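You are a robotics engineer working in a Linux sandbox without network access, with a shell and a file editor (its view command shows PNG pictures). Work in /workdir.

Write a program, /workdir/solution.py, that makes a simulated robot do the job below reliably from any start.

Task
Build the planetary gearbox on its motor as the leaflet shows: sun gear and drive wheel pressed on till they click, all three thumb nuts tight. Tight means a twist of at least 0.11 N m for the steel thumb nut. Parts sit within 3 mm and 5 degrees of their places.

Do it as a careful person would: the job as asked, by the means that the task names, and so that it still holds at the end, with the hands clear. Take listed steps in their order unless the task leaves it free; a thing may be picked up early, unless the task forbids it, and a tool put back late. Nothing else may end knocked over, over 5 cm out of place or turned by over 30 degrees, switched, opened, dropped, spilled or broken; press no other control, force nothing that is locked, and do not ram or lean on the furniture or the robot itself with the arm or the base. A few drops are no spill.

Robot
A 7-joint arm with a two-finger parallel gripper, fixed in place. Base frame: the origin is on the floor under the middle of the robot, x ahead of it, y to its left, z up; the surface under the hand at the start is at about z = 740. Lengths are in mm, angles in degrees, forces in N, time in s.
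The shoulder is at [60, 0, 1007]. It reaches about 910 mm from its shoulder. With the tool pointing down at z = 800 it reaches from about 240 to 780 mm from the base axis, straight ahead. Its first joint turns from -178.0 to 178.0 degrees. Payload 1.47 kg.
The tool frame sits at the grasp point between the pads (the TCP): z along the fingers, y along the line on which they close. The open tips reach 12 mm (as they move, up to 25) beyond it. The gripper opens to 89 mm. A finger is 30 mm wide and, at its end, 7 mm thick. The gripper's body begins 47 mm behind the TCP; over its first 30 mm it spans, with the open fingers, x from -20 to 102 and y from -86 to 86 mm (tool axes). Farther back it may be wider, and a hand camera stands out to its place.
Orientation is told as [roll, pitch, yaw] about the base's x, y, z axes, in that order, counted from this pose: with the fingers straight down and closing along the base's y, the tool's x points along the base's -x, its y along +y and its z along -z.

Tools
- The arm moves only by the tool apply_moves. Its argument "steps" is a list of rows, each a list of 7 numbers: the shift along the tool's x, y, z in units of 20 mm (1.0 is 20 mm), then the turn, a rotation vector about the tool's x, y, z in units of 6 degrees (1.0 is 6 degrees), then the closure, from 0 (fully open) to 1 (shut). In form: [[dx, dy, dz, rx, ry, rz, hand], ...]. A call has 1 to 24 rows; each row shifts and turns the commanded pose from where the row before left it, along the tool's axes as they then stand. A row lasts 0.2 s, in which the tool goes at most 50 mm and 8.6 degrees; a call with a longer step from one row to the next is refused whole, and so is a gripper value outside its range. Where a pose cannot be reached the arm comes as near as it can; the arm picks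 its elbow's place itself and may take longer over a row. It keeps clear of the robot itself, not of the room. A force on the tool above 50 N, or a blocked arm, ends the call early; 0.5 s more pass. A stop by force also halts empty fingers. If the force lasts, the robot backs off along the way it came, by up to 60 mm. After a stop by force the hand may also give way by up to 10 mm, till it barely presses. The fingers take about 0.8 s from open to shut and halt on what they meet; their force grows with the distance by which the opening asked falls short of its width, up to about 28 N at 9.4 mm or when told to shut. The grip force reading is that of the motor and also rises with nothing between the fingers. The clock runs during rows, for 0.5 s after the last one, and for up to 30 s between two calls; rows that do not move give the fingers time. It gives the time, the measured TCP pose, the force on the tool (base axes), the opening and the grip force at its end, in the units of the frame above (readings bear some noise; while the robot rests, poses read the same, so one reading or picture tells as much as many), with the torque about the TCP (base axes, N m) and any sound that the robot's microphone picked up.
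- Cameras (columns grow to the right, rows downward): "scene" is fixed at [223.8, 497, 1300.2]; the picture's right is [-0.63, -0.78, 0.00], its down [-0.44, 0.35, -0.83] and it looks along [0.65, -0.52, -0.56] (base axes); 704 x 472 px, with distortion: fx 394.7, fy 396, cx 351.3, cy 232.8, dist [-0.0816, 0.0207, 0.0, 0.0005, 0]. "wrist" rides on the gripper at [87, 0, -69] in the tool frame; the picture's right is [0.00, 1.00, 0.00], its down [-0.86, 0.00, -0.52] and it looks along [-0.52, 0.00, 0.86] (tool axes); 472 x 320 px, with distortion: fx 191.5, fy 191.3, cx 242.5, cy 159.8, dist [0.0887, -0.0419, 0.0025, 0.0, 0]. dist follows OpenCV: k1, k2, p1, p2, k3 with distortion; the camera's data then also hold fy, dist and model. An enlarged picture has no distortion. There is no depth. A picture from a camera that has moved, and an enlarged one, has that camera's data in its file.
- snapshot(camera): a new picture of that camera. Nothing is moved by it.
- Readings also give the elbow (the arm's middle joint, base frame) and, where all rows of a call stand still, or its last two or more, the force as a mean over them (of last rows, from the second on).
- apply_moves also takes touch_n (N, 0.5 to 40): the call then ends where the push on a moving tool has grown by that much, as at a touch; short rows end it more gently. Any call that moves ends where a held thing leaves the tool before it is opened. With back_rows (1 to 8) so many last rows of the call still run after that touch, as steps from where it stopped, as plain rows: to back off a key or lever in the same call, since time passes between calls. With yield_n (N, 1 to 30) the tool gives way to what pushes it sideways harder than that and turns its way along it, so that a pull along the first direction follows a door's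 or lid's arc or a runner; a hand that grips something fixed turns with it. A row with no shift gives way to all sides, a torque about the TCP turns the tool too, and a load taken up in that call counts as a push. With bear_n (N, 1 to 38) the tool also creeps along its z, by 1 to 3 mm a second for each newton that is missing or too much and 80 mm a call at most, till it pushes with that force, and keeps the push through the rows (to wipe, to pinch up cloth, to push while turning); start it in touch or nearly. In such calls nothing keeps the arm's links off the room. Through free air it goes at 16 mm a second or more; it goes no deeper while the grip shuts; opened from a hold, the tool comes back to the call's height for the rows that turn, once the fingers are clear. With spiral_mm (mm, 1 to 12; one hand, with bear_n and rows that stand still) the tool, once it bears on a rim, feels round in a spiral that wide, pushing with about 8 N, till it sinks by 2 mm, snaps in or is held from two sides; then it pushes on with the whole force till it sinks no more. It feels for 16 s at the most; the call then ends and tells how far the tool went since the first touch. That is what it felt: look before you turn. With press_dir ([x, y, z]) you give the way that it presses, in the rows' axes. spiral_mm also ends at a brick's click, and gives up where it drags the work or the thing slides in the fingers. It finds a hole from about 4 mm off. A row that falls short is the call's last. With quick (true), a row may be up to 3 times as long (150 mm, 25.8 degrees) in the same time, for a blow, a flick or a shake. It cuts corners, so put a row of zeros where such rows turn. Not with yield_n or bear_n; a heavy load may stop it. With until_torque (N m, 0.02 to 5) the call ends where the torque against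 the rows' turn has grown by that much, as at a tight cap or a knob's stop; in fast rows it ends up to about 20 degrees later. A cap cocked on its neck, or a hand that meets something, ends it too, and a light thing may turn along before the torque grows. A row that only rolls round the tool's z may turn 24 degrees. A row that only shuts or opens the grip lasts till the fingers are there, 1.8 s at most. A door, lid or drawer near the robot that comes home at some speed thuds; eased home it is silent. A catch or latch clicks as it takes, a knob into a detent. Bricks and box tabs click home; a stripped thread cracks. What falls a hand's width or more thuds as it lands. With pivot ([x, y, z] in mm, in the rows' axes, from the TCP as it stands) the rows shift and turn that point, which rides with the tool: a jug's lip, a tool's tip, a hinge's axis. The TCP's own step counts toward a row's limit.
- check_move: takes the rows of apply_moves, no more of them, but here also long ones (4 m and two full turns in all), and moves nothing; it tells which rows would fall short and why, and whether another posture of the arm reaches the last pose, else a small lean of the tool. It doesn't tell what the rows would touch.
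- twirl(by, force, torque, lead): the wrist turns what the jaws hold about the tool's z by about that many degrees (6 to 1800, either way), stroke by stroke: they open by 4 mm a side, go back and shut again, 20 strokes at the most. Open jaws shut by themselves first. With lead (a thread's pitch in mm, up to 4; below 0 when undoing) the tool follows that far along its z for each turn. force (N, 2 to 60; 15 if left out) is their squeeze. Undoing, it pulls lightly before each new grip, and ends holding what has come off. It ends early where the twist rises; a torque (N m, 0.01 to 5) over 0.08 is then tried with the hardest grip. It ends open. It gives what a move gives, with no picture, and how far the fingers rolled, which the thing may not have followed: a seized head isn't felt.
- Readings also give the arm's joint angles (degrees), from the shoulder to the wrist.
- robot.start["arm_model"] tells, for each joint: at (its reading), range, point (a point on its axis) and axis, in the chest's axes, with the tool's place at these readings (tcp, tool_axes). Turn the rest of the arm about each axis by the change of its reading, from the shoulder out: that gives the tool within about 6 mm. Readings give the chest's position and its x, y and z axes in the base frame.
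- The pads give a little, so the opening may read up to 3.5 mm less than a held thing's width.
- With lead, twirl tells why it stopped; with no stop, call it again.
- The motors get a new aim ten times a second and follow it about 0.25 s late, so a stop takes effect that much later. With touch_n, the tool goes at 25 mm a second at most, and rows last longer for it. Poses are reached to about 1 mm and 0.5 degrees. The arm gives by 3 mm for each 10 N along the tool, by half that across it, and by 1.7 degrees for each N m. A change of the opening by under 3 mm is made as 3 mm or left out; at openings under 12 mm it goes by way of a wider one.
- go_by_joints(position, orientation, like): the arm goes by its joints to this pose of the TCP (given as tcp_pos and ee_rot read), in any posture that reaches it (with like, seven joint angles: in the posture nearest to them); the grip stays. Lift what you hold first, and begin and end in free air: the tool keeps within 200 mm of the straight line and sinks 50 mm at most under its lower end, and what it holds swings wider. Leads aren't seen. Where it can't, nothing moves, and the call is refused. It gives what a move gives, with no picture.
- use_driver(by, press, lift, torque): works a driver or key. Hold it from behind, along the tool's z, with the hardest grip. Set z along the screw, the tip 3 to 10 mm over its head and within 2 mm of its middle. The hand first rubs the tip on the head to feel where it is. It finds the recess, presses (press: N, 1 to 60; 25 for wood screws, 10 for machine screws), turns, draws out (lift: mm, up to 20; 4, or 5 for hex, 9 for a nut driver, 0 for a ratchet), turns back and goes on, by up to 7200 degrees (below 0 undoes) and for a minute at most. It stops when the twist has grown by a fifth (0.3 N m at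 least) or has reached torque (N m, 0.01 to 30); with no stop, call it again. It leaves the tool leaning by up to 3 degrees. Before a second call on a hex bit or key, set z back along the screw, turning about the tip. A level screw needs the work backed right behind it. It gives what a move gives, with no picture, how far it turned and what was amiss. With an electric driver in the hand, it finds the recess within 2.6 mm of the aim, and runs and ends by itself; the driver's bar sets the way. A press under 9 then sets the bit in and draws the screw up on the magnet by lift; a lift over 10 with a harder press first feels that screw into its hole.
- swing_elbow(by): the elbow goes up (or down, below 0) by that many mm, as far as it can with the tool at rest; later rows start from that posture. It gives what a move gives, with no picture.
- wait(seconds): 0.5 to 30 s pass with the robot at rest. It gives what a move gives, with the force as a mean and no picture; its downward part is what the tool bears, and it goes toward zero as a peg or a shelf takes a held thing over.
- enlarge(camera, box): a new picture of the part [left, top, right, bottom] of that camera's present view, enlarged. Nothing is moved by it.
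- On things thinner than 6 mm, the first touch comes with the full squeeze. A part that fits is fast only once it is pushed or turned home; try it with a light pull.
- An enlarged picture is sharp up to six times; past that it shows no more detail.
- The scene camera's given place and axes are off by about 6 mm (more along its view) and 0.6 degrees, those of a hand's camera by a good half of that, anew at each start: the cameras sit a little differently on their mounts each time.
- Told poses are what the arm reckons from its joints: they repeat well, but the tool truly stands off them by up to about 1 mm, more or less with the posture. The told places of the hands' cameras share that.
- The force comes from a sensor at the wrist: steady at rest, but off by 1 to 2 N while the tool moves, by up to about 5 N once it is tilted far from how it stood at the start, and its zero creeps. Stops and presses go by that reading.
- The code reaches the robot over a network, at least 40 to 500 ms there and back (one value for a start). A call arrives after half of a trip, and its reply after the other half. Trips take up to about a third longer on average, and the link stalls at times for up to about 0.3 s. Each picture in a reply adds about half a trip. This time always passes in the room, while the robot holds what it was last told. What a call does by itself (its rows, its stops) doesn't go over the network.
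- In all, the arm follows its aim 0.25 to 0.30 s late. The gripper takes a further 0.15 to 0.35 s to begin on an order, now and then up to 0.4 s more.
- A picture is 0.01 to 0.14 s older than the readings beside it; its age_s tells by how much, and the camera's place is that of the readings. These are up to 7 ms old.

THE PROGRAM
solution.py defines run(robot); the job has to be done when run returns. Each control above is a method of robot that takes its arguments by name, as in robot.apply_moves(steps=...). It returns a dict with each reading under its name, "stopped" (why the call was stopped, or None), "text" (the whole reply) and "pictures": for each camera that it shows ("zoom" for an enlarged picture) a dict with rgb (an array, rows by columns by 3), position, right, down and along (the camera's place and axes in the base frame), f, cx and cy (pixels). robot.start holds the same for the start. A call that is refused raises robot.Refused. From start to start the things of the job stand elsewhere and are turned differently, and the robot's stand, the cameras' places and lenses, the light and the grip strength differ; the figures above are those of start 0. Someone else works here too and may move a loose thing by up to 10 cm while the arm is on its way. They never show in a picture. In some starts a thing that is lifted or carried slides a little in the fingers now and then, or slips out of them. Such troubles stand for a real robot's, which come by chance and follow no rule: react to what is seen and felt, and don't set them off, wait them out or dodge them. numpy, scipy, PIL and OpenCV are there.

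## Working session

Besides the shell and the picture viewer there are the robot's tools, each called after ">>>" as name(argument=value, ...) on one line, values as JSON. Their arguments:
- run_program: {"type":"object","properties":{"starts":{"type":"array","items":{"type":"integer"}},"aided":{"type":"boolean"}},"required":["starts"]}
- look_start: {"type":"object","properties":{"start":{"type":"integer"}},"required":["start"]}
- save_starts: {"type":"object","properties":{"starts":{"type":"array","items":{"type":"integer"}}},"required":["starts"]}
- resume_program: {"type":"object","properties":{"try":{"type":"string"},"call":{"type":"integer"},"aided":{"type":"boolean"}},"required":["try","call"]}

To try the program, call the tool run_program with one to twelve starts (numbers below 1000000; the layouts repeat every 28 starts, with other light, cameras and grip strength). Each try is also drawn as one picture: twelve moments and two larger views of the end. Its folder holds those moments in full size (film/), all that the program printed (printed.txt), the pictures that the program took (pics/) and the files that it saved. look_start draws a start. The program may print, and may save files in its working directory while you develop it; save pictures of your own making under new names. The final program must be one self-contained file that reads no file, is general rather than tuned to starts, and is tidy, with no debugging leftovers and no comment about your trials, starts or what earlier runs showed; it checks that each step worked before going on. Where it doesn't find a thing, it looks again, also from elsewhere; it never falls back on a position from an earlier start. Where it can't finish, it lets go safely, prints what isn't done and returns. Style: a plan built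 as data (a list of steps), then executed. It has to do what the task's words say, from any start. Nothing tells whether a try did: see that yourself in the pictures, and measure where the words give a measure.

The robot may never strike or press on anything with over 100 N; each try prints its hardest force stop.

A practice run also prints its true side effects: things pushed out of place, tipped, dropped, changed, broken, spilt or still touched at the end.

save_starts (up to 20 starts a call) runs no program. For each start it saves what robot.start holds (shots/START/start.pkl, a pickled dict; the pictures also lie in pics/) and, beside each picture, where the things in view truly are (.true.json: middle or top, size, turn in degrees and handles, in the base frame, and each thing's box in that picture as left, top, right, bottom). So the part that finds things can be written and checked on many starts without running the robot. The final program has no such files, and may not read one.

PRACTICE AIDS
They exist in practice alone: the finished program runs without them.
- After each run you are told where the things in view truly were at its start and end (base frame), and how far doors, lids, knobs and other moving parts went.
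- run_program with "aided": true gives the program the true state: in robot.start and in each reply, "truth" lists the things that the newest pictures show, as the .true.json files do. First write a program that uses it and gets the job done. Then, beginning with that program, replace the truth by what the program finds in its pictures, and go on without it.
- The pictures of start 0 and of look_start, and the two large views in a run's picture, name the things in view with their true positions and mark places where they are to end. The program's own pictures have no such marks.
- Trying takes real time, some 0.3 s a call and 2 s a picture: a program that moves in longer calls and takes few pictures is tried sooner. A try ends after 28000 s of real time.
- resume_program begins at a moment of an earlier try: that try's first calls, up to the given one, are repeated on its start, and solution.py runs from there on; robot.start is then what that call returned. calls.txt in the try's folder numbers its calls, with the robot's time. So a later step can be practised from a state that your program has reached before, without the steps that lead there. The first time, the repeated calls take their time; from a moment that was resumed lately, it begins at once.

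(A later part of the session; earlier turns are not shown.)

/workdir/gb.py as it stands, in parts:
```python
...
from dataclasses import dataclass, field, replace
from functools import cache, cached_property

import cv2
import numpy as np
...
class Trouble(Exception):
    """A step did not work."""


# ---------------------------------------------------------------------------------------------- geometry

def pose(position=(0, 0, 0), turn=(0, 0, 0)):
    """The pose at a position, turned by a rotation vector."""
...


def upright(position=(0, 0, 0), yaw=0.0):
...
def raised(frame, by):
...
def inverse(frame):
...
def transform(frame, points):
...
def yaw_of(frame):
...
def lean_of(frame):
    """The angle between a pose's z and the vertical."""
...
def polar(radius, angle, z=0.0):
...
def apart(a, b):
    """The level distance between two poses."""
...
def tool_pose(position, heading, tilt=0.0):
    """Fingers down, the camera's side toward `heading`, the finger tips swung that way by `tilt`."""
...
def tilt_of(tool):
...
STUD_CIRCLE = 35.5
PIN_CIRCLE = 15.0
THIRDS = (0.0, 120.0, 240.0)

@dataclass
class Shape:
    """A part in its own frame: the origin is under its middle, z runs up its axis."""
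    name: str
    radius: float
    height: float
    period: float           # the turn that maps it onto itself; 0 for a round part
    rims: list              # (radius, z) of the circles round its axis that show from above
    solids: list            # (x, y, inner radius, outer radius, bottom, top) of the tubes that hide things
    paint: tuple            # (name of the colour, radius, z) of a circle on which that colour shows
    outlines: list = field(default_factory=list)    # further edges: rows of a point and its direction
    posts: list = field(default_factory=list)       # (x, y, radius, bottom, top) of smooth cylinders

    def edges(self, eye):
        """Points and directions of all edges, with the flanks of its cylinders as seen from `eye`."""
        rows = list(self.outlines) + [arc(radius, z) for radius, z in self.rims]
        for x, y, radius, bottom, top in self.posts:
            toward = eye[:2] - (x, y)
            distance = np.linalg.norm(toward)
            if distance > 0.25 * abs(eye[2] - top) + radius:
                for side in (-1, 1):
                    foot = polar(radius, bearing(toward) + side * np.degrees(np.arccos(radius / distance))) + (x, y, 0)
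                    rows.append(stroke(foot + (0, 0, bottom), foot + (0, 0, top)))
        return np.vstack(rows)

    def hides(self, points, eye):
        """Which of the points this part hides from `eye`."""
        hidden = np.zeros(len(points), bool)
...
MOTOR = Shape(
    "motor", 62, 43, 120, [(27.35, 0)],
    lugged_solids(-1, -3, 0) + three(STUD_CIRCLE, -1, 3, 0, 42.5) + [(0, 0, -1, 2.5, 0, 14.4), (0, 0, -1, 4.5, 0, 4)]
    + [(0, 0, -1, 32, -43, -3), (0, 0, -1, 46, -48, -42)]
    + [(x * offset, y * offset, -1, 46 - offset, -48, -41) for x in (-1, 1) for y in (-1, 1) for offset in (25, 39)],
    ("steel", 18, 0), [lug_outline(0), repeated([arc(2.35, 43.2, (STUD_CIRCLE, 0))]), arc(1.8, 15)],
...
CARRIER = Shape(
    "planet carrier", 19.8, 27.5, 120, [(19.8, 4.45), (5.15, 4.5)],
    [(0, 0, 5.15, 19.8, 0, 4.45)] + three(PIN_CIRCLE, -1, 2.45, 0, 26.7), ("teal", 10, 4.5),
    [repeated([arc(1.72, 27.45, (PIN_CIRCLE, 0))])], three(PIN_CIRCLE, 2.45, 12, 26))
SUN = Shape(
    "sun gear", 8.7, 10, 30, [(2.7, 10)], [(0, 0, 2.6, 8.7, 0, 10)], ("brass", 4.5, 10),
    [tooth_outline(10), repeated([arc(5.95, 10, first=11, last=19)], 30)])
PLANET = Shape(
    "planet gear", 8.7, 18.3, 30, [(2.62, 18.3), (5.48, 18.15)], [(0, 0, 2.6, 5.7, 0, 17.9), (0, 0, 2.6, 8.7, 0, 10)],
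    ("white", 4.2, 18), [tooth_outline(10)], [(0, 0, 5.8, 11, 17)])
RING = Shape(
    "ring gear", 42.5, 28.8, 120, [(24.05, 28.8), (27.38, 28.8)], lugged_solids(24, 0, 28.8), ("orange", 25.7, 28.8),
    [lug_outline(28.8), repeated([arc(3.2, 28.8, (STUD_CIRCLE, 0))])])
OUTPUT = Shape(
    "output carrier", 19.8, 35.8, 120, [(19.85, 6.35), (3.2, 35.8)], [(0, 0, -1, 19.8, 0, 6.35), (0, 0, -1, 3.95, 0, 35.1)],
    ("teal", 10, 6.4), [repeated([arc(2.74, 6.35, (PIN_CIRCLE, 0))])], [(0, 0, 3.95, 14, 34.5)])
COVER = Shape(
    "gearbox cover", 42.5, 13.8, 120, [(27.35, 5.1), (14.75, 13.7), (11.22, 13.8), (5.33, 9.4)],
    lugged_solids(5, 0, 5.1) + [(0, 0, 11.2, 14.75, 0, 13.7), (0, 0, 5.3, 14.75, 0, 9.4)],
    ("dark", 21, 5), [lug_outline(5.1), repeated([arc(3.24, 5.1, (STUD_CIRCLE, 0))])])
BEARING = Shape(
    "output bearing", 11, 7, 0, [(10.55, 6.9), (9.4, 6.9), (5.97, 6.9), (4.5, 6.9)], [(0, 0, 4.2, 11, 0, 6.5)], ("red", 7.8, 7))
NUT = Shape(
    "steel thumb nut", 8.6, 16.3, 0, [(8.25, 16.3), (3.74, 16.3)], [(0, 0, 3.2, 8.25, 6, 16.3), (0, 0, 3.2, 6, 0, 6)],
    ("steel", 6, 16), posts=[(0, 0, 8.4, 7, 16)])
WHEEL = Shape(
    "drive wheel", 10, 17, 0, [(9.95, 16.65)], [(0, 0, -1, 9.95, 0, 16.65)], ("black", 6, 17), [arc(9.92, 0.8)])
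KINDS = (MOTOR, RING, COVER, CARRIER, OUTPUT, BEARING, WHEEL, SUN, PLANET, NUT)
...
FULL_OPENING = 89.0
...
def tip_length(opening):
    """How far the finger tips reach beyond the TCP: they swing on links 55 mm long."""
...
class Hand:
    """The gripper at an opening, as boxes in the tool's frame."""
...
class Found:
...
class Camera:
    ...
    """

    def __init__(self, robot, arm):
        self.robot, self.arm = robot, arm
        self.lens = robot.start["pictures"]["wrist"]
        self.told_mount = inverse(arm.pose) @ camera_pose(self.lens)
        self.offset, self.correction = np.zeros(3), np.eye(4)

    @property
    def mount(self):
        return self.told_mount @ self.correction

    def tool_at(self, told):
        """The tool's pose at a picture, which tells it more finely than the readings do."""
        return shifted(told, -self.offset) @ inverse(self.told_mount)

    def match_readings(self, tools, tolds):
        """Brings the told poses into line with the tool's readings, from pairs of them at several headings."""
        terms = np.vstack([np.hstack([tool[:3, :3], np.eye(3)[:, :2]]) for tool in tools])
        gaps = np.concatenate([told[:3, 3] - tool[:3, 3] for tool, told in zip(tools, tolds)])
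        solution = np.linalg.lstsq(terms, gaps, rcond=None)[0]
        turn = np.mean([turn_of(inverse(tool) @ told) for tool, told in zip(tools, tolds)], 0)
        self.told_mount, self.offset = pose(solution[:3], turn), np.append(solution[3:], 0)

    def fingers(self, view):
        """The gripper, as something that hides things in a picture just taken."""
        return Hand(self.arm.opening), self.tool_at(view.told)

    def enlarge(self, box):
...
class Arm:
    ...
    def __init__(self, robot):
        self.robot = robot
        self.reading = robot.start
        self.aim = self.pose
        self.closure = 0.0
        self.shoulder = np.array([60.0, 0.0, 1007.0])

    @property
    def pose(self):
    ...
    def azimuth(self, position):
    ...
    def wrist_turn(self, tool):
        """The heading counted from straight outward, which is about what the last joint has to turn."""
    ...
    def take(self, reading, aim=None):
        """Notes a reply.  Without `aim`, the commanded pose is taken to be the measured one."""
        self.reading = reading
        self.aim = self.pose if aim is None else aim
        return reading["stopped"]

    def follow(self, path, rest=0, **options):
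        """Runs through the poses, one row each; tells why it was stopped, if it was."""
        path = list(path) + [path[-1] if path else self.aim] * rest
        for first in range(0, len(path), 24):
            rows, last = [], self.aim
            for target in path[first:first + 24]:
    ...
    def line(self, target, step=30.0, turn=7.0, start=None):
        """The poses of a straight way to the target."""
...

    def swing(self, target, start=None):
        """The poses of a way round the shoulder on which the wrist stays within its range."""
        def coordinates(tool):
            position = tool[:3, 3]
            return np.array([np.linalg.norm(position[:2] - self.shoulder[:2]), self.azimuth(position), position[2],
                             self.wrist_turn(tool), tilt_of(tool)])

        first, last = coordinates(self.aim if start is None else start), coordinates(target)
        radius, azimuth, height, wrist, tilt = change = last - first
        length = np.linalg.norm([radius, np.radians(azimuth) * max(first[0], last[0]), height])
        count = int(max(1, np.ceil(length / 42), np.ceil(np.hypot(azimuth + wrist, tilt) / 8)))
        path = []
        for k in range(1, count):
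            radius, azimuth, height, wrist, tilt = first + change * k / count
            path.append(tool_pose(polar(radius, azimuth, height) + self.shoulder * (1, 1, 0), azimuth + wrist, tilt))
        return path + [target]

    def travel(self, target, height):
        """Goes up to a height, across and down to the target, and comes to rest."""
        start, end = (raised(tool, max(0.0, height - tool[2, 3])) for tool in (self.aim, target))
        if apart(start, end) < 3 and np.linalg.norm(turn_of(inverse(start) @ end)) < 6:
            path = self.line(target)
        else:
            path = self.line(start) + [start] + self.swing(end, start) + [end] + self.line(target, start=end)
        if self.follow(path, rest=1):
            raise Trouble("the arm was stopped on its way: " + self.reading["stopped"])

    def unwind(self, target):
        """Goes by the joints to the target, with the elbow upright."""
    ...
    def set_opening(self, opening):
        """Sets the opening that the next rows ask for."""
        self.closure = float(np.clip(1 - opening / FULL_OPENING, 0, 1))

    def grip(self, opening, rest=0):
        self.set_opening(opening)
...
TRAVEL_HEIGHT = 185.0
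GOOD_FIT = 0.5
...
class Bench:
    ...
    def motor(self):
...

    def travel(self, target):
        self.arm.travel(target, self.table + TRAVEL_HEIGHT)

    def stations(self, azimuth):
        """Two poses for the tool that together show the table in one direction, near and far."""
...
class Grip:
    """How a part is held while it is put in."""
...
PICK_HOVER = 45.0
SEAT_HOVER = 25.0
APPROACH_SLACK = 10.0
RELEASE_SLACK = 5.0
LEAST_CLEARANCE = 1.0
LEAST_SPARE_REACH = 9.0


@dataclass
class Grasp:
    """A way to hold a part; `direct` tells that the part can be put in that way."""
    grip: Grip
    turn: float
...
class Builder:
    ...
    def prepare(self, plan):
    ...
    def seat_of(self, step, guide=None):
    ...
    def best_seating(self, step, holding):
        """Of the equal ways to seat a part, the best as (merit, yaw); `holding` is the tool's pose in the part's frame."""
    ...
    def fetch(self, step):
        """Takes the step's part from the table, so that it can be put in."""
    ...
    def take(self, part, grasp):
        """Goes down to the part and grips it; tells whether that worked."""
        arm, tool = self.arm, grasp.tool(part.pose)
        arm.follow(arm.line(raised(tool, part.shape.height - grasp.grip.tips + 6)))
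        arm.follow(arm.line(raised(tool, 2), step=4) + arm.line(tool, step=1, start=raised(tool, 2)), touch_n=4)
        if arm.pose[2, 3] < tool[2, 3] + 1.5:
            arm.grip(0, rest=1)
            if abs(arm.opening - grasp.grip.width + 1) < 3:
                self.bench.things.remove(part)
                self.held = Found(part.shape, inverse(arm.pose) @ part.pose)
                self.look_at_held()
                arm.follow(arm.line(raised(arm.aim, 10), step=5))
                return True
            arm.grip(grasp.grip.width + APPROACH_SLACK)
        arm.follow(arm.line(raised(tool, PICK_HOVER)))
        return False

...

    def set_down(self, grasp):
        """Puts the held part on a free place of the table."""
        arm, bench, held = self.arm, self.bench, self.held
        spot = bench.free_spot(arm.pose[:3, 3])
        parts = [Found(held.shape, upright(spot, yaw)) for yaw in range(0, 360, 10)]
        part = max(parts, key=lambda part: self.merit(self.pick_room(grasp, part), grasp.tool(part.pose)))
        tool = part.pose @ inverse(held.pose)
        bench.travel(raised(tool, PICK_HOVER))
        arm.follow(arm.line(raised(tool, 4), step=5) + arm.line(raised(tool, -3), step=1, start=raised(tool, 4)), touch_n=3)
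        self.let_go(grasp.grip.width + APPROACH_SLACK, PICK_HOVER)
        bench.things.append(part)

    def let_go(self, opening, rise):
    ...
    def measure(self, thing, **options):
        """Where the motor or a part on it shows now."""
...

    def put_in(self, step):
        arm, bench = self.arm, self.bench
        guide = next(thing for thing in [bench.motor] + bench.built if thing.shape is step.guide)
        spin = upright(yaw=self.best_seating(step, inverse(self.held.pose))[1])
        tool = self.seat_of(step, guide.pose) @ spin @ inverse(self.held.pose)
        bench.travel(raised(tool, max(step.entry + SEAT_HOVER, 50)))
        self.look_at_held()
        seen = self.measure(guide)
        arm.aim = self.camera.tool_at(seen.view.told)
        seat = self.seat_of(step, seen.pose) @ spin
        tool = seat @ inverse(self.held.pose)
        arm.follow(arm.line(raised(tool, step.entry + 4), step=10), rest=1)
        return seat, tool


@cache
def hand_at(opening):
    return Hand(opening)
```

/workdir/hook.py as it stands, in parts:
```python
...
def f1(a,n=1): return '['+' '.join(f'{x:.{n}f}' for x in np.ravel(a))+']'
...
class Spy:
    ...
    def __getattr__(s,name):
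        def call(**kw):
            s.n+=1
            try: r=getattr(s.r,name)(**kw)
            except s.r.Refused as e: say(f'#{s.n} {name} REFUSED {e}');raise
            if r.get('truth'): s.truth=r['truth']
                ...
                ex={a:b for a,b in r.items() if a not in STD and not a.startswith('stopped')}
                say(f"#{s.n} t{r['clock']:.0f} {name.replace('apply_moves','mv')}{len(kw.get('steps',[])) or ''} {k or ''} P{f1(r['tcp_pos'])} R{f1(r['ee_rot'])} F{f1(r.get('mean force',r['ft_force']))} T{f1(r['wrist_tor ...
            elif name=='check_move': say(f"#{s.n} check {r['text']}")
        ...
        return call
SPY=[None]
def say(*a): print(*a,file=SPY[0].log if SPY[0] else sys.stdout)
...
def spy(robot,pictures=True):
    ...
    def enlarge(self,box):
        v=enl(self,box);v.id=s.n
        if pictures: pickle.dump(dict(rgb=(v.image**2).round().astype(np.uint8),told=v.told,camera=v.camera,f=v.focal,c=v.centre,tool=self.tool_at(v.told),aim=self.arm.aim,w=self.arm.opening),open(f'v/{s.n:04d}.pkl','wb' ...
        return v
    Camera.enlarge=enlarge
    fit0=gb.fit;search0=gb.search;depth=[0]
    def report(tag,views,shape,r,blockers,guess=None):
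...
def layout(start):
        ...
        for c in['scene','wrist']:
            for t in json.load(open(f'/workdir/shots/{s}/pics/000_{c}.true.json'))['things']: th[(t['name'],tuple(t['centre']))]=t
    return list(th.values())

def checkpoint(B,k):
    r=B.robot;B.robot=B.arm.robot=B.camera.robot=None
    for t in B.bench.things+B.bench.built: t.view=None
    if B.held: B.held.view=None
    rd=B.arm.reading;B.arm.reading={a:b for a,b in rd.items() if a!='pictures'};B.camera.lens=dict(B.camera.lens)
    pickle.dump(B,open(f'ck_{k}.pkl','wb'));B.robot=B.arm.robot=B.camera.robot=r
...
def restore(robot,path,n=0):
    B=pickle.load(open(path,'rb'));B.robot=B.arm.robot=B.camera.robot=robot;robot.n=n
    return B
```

```bash
cd /workdir; python3 - <<'E'
import re
def sub(path,old,new,count=1):
    s=open(path).read()
    assert old in s,(path,old)
    open(path,'w').write(s.replace(old,new,count))
sub('src/a_head.py','''    """A step did not work."""
''','''    """A step did not work."""


class Dropped(Exception):
    """The held part has left the fingers."""
''')
sub('src/a_head.py','from functools import cache, cached_property\n','from functools import cache, cached_property\nfrom itertools import takewhile\n')
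sub('src/d_arm.py','''        self.closure = 0.0
''','''        self.closure = 0.0
        self.held_width = 0.0       # of the part in the fingers
        self.clicked = False
''')
sub('src/d_arm.py','''        self.aim = self.pose if aim is None else aim
        return reading["stopped"]
''','''        self.aim = self.pose if aim is None else aim
        heard = str(reading.get("heard"))
        self.clicked |= "snap" in heard or "click" in heard
        if self.opening < 0.6 * self.held_width or self.held_width and "left the tool" in str(reading["stopped"]):
            self.held_width = 0.0
            raise Dropped
        return reading["stopped"]
''')
sub('src/d_arm.py','''    def swing(self, target, start=None):''','''    def roll(self, by, step, start=None):
        """The poses of a turn about the tool's z."""
        start = self.aim if start is None else start
        count = int(max(1, np.ceil(abs(by) / step)))
        return [start @ upright(yaw=by * k / count) for k in range(1, count + 1)]

    def placed(self, position, like):
        """The pose at a position that has the wrist turn and the tilt of another."""
        return tool_pose(position, self.azimuth(position) + self.wrist_turn(like), tilt_of(like))

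    def swing(self, target, start=None, step=42.0):''')
sub('src/d_arm.py','np.ceil(length / 42)','np.ceil(length / step)')
sub('src/d_arm.py','''        if self.follow(path, rest=1):
            raise Trouble("the arm was stopped on its way: " + self.reading["stopped"])
''','''        self.go(path)

    def go(self, path):
        """Runs through poses in free air and comes to rest."""
        if self.follow(path, rest=1):
            raise Trouble("the arm was stopped on its way: " + self.reading["stopped"])

    @property
    def wound_up(self):
        """Whether the elbow has drifted far to one side."""
        return abs(self.reading["joint angles"][2]) > 25
''')
sub('src/d_arm.py','''        self.closure = float(np.clip(1 - opening / FULL_OPENING, 0, 1))
''','''        self.closure = float(np.clip(1 - opening / FULL_OPENING, 0, 1))
        self.held_width *= opening == 0
''')
sub('src/e_bench.py','''    def travel(self, target):
        self.arm.travel(target, self.table + TRAVEL_HEIGHT)
''','''    @property
    def stack_top(self):
        return max(thing.pose[2, 3] + thing.shape.height for thing in [self.motor] + self.built)

    def travel(self, target):
        """Takes the empty hand to the target, and rights the elbow on the way if it needs that."""
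        arm = self.arm
        if arm.wound_up:
            station = self.stations(arm.azimuth(arm.aim[:3, 3]))[0]
            arm.go(arm.line(raised(arm.aim, max(0, station[2, 3] - arm.aim[2, 3]))))
            arm.unwind(station)
        arm.travel(target, self.table + TRAVEL_HEIGHT)
''')
s=open('src/f_plan.py').read()
s=s[:s.index('@dataclass\nclass Step')]+'''@dataclass
class Step:
    shape: Shape
    grip: Grip
    guide: Shape            # what is measured to find the seat
    seat: np.ndarray        # the part's place, round the guide's axis and over the motor's plate
    entry: float            # the height over the seat at which it meets what it goes on
    finish: str = "settle"  # the method of Builder that takes it home
    stop: float = 0.0       # the height over the seat down to which it slides freely
    push: float = 0.0       # the opening at which the finger tips can push on its top


ALL_ROUND = tuple(range(0, 360, 15))
PLAN = [
    Step(CARRIER, Grip(39.6, 0.8, -6, (0, -8, 8)), MOTOR, upright(), 4),
    Step(SUN, Grip(17.4, 3.5, -11.5), MOTOR, upright((0, 0, 4.5)), 10.5, "press", stop=1.2, push=9),
    *[Step(PLANET, Grip(11.5, 11.5, 0, tuple(range(0, 30, 5))), CARRIER, upright(polar(PIN_CIRCLE, angle, 4.5), 15), 23)
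      for angle in THIRDS],
    Step(RING, Grip(54.7, 16.0, -9.5), MOTOR, upright(), 43.2),
    Step(OUTPUT, Grip(7.9, 23.0, 0, tuple(range(0, 120, 15))), CARRIER, upright((0, 0, 22.5)), 5),
    Step(COVER, Grip(29.5, 6.5, 0, tuple(range(0, 120, 15))), RING, upright((0, 0, 28.8)), 21),
    Step(BEARING, Grip(22.0, 2.0, 0, ALL_ROUND), COVER, upright((0, 0, 38.3)), 20, "drop_in", stop=3.1, push=12),
    *[Step(NUT, Grip(16.7, 9.8, 0, ALL_ROUND), COVER, upright(polar(STUD_CIRCLE, angle, 33.9)), 9.3, "screw", stop=6.5)
      for angle in THIRDS],
    Step(WHEEL, Grip(19.9, 8.0, 0, ALL_ROUND), COVER, upright((0, 0, 45.1)), 13.2, "press", stop=1.3, push=9),
]
'''
open('src/f_plan.py','w').write(s)

sub('src/g_build.py','''SEAT_HOVER = 25.0
''','''SEAT_HOVER = 25.0
CARRY_HEIGHT = 44.0
''')
sub('src/g_build.py','''LEAST_SPARE_REACH = 9.0
''','''LEAST_SPARE_REACH = 9.0
SEAT_TOLERANCE = 1.5
PRESS_FORCE = 22.0
THREAD_PITCH = 1.0
STROKE_LIMIT = 150.0
TWISTS = (0.16, 0.145, 0.13, 0.12)      # N m; the later ones are for fingers that slip before the first
''')
sub('src/g_build.py','''                self.held = Found(part.shape, inverse(arm.pose) @ part.pose)
                self.look_at_held()
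                arm.follow(arm.line(raised(arm.aim, 10), step=5))
                return True''','''                self.held, arm.held_width = Found(part.shape, inverse(arm.pose) @ part.pose), arm.opening
                self.look_at_held()
                return True''')
sub('src/g_build.py','''        bench.travel(raised(tool, PICK_HOVER))
        arm.follow(arm.line(raised(tool, 4), step=5) + arm.line(raised(tool, -3), step=1, start=raised(tool, 4)), touch_n=3)
''','''        self.carry(raised(tool, 10))
        arm.follow(arm.line(raised(tool, -4), step=1.5), touch_n=3)
''')
sub('src/g_build.py','''    def set_down(self, grasp):''','''    def carry(self, target):
        """Takes the held part to the target: slowly and low, as long as the motor is not in the way."""
        arm, bench, held = self.arm, self.bench, self.held

        def lifted(tool, underside):
            return raised(tool, underside - (tool @ held.pose)[2, 3])

        def beside_motor(tool):
            return apart(tool, bench.motor.pose) > MOTOR.radius + max(held.shape.radius, 30) + 5

        start, end = (lifted(tool, bench.table + CARRY_HEIGHT) for tool in (arm.aim, arm.placed(target[:3, 3], arm.aim)))
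        way = arm.swing(end, start, step=18)
        low = [start] + list(takewhile(beside_motor, way))
        turned = arm.placed(low[-1][:3, 3], target)
        height = max(lifted(target, bench.stack_top + 7)[2, 3], target[2, 3]) if len(low) <= len(way) else turned[2, 3]
        up, over = (raised(tool, height - tool[2, 3]) for tool in (turned, target))
        arm.go(arm.line(start, step=15) + low[1:] + arm.swing(turned, low[-1]) + arm.line(up, start=turned) + [up]
               + arm.swing(over, up, step=25) + arm.line(target, step=15, start=over))

    def set_down(self, grasp):''')
s=open('src/g_build.py').read()
s=s[:s.index('    def put_in(self, step):')]+'''    def put_in(self, step):
        """Takes the held part to its seat and slides it on; gives the seat."""
        arm, bench = self.arm, self.bench
        guide = next(thing for thing in [bench.motor] + bench.built if thing.shape is step.guide)
        spin = upright(yaw=self.best_seating(step, inverse(self.held.pose))[1])
        seat = self.seat_of(step, guide.pose) @ spin
        hover = max(step.entry + SEAT_HOVER, bench.stack_top + 7 - seat[2, 3])
        self.carry(raised(seat, hover) @ inverse(self.held.pose))
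        for _ in range(3):
            self.look_at_held()
            seen = self.measure(guide)
            arm.aim = self.camera.tool_at(seen.view.told)
            seat = self.seat_of(step, seen.pose) @ spin
            arm.go(arm.line(raised(seat, step.entry + 4) @ inverse(self.held.pose), step=10))
            if self.slide_on(step, seat):
                return seat
            arm.go(arm.line(raised(arm.aim, hover - self.gap(seat)), step=10))
        raise Trouble(f"the {step.shape.name} would not go on")

    def gap(self, seat):
        """How high the held part is over its seat."""
        return (self.arm.pose @ self.held.pose)[2, 3] - seat[2, 3]

    def lower(self, step, seat):
        """Lowers the held part till it touches; tells whether it is as deep as it slides freely."""
        depth = self.gap(seat) - step.stop + 3 * (step.finish != "drop_in")
        self.arm.follow(self.arm.line(raised(self.arm.aim, -depth), step=1.5), touch_n=5)
        return self.gap(seat) < step.stop + SEAT_TOLERANCE

    def slide_on(self, step, seat):
        """Lowers the held part, and feels round where it is held up; tells whether it is on."""
        arm = self.arm
        for _ in range(3):
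            if self.lower(step, seat):
                return True
            gap = self.gap(seat)
            arm.follow([], rest=6, bear_n=8, spiral_mm=2.5)
            if self.gap(seat) > gap - 1.5:
                break
        return self.gap(seat) < max(step.stop + SEAT_TOLERANCE, step.entry - 5)

    # ---------------------------------------------------------------------------------------- taking home

    def settle(self, step, seat):
        """Leaves a part that slides home by itself."""
        self.let_go(step.grip.width + RELEASE_SLACK, PICK_HOVER)
        return True

    drop_in = settle

    def press(self, step, seat):
        """Presses the held part on; tells whether it clicked."""
        if not self.arm.clicked:
            self.arm.follow([], rest=12, bear_n=PRESS_FORCE)
        self.let_go(step.grip.width + RELEASE_SLACK, PICK_HOVER)
        return self.arm.clicked

    def screw(self, step, seat):
        """Turns the held nut down its stud, stroke by stroke; tells whether it took the twist."""
        arm, opening = self.arm, step.grip.width + RELEASE_SLACK
        gap, twists, tight = self.gap(seat), list(TWISTS), False
        self.held, arm.held_width = None, 0.0
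        down = False
        for _ in range(18):
            bearing_on = raised(arm.aim, -0.8)
            if not down:
                by = arm.wrist_turn(arm.aim) + STROKE_LIMIT
                down = bool(arm.follow([arm.aim, bearing_on] + arm.roll(by, 23.5, bearing_on), until_torque=0.07))
                gap = max(0.0, gap - THREAD_PITCH * by / 360)
            elif arm.follow(arm.roll(72, 3), until_torque=twists.pop(0)):
                arm.follow(arm.roll(6, 2))
                tight = True
                break
            elif not twists:
                break
            else:
                down = False
            arm.grip(opening)
            back = arm.roll(arm.wrist_turn(arm.aim) - STROKE_LIMIT * (not down), 23.5)
            ready = tool_pose(seat[:3, 3] + (0, 0, gap + step.grip.tips + tip_length(step.grip.width)), yaw_of(back[-1]))
            arm.follow(back + [ready])
            arm.grip(0)
        self.let_go(opening, PICK_HOVER)
        return tight

    # ------------------------------------------------------------------------------------------ the steps

    def inspect(self, step, seat):
        """The step's part as it shows on its seat or over it, or None."""
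        self.arm.grip(60)
        seen = self.measure(Found(step.shape, seat), shift=(0.3, 0.3, 3), widths=(2, 1.2, 0.7, 0.4, 0.3, 0.3))
        return seen if seen.quality > GOOD_FIT else None

    def perform(self, step):
        arm, bench = self.arm, self.bench
        for _ in range(5):
            try:
                self.fetch(step)
                arm.clicked = False
                seat = self.put_in(step)
                secured = getattr(self, step.finish)(step, seat)
            except Dropped:
                self.after_drop(step)
                continue
            part = self.inspect(step, seat)
            if not part or not secured or abs(part.pose[2, 3] - seat[2, 3]) > SEAT_TOLERANCE:
                raise Trouble(f"the {step.shape.name} is not home")
            bench.built.append(Found(step.shape, seat))
            return
        raise Trouble(f"the {step.shape.name} kept slipping out")

    def after_drop(self, step):
        self.let_go(FULL_OPENING, 30)

    def retire(self):
        """Lets go of what is held and takes the hand clear."""
        self.bench.travel(self.bench.stations(self.arm.azimuth(self.arm.aim[:3, 3]))[0])


@cache
def hand_at(opening):
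    return Hand(opening)
'''
open('src/g_build.py','w').write(s)
sub('hook.py',"""w{r['gripper_width']} g{r['grasp_force']} {""","""w{r['gripper_width']} g{r['grasp_force']} J3 {r['joint angles'][2]:.0f} {""")
E
./build.sh
cat > solution.py <<'E'
import sys; sys.path.insert(0,'/workdir')
import gb,hook,traceback
from gb import *
from hook import say,f1
def run(robot):
    robot=hook.spy(robot);hook.watch()
    B=Builder(robot);arm=B.arm;b=B.bench;cam=B.camera
    try:
        B.prepare(PLAN)
        for t in b.things: say('THING',t.shape.name,f1(t.pose[:3,3]),'%.2f'%t.quality)
        for k,st in enumerate(PLAN):
            hook.checkpoint(B,k);say('STEP',k,st.shape.name)
            B.perform(st)
        hook.checkpoint(B,13);B.retire()
        print('done')
    except Exception as e:
        print('TROUBLE',repr(e)[:100]);say(traceback.format_exc());hook.evidence(robot)
E
cat >> hook.py <<'E'
def evidence(robot,name=None):
    for c in ('scene','wrist'):
        r=robot.snapshot(camera=c)
        say('TRUTH',c,[(t['name'],t['centre'],t['yaw'],t['tilt']) for t in r.get('truth',[]) if (name is None or t['name'].endswith(name))])
def watch():
    look=Builder.look_at_held
    def look_at_held(self):
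        before=self.held.pose.copy();look(self);h=self.held
        d=h.pose[:3,3]-before[:3,3]
        tool=self.camera.tool_at(self.camera.last.told);guess=tool@h.pose;view=self.camera.last
        free=RAW['fit'](view,h.shape,guess,[self.camera.fingers(view)],(3,1,3),(0.5,5,5),yaw_of(tool)-yaw_of(guess),widths=(2,1.2,.7,.4,.3,.3))
        f=inverse(tool)@free.pose
        say('HELD',h.shape.name,f1(h.pose[:3,3],2),'d',f1(d,2),'q %.2f'%h.quality,'free',f1(f[:3,3]-h.pose[:3,3],2),'lean %.1f q %.2f'%(lean_of(free.pose),free.quality))
        tr=[t for t in (SPY[0].truth or []) if t['name'].endswith(h.shape.name) and np.linalg.norm(np.array(t['centre'])-guess[:3,3])<40]
        if tr: say('   true',f1(np.array(tr[0]['centre'])-transform(guess,(0,0,h.shape.height/2))),'tilt',tr[0]['tilt'])
    Builder.look_at_held=look_at_held
    drop=Builder.after_drop
    def after_drop(self,step):
        u=(self.arm.pose@self.held.pose) if self.held else self.arm.pose
        say('DROP',step.shape.name,f1(u[:3,3]),'from motor %.0f'%apart(u,self.bench.motor.pose));print('DROP',step.shape.name,'%.0f'%apart(u,self.bench.motor.pose))
        drop(self,step);evidence(self.robot,step.shape.name)
    Builder.after_drop=after_drop
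    low=Builder.lower
    def lower(self,step,seat):
        r=low(self,step,seat);say('GAP',step.shape.name,'%.2f'%self.gap(seat),r);return r
    Builder.lower=lower
E
python3 - <<'E'
s=open('/workdir/hook.py').read()
s=s.replace("v=enl(self,box);v.id=s.n","v=enl(self,box);v.id=s.n;self.last=v")
s=s.replace("fit0=gb.fit;search0=gb.search;depth=[0]","fit0=RAW['fit']=gb.fit;search0=gb.search;depth=[0]")
s=s.replace("SPY=[None]","SPY=[None];RAW={}")
s=s.replace("    for t in B.bench.things+B.bench.built: t.view=None\n","    for t in B.bench.things+B.bench.built: t.view=None\n    B.camera.last=None\n")
s=s.replace("robot.n=n\n","robot.n=n\n    S={s.name:s for s in KINDS}\n    for t in B.bench.things+B.bench.built+[B.held]*bool(B.held): t.shape=S[t.shape.name]\n")
open('/workdir/hook.py','w').write(s)
E
python3 -c "import hook"; df -h /workdir | tail -1; du -sh runs
```

```text
/dev/vda        252G  2.9G   79G   4% /
1.5G	runs
```

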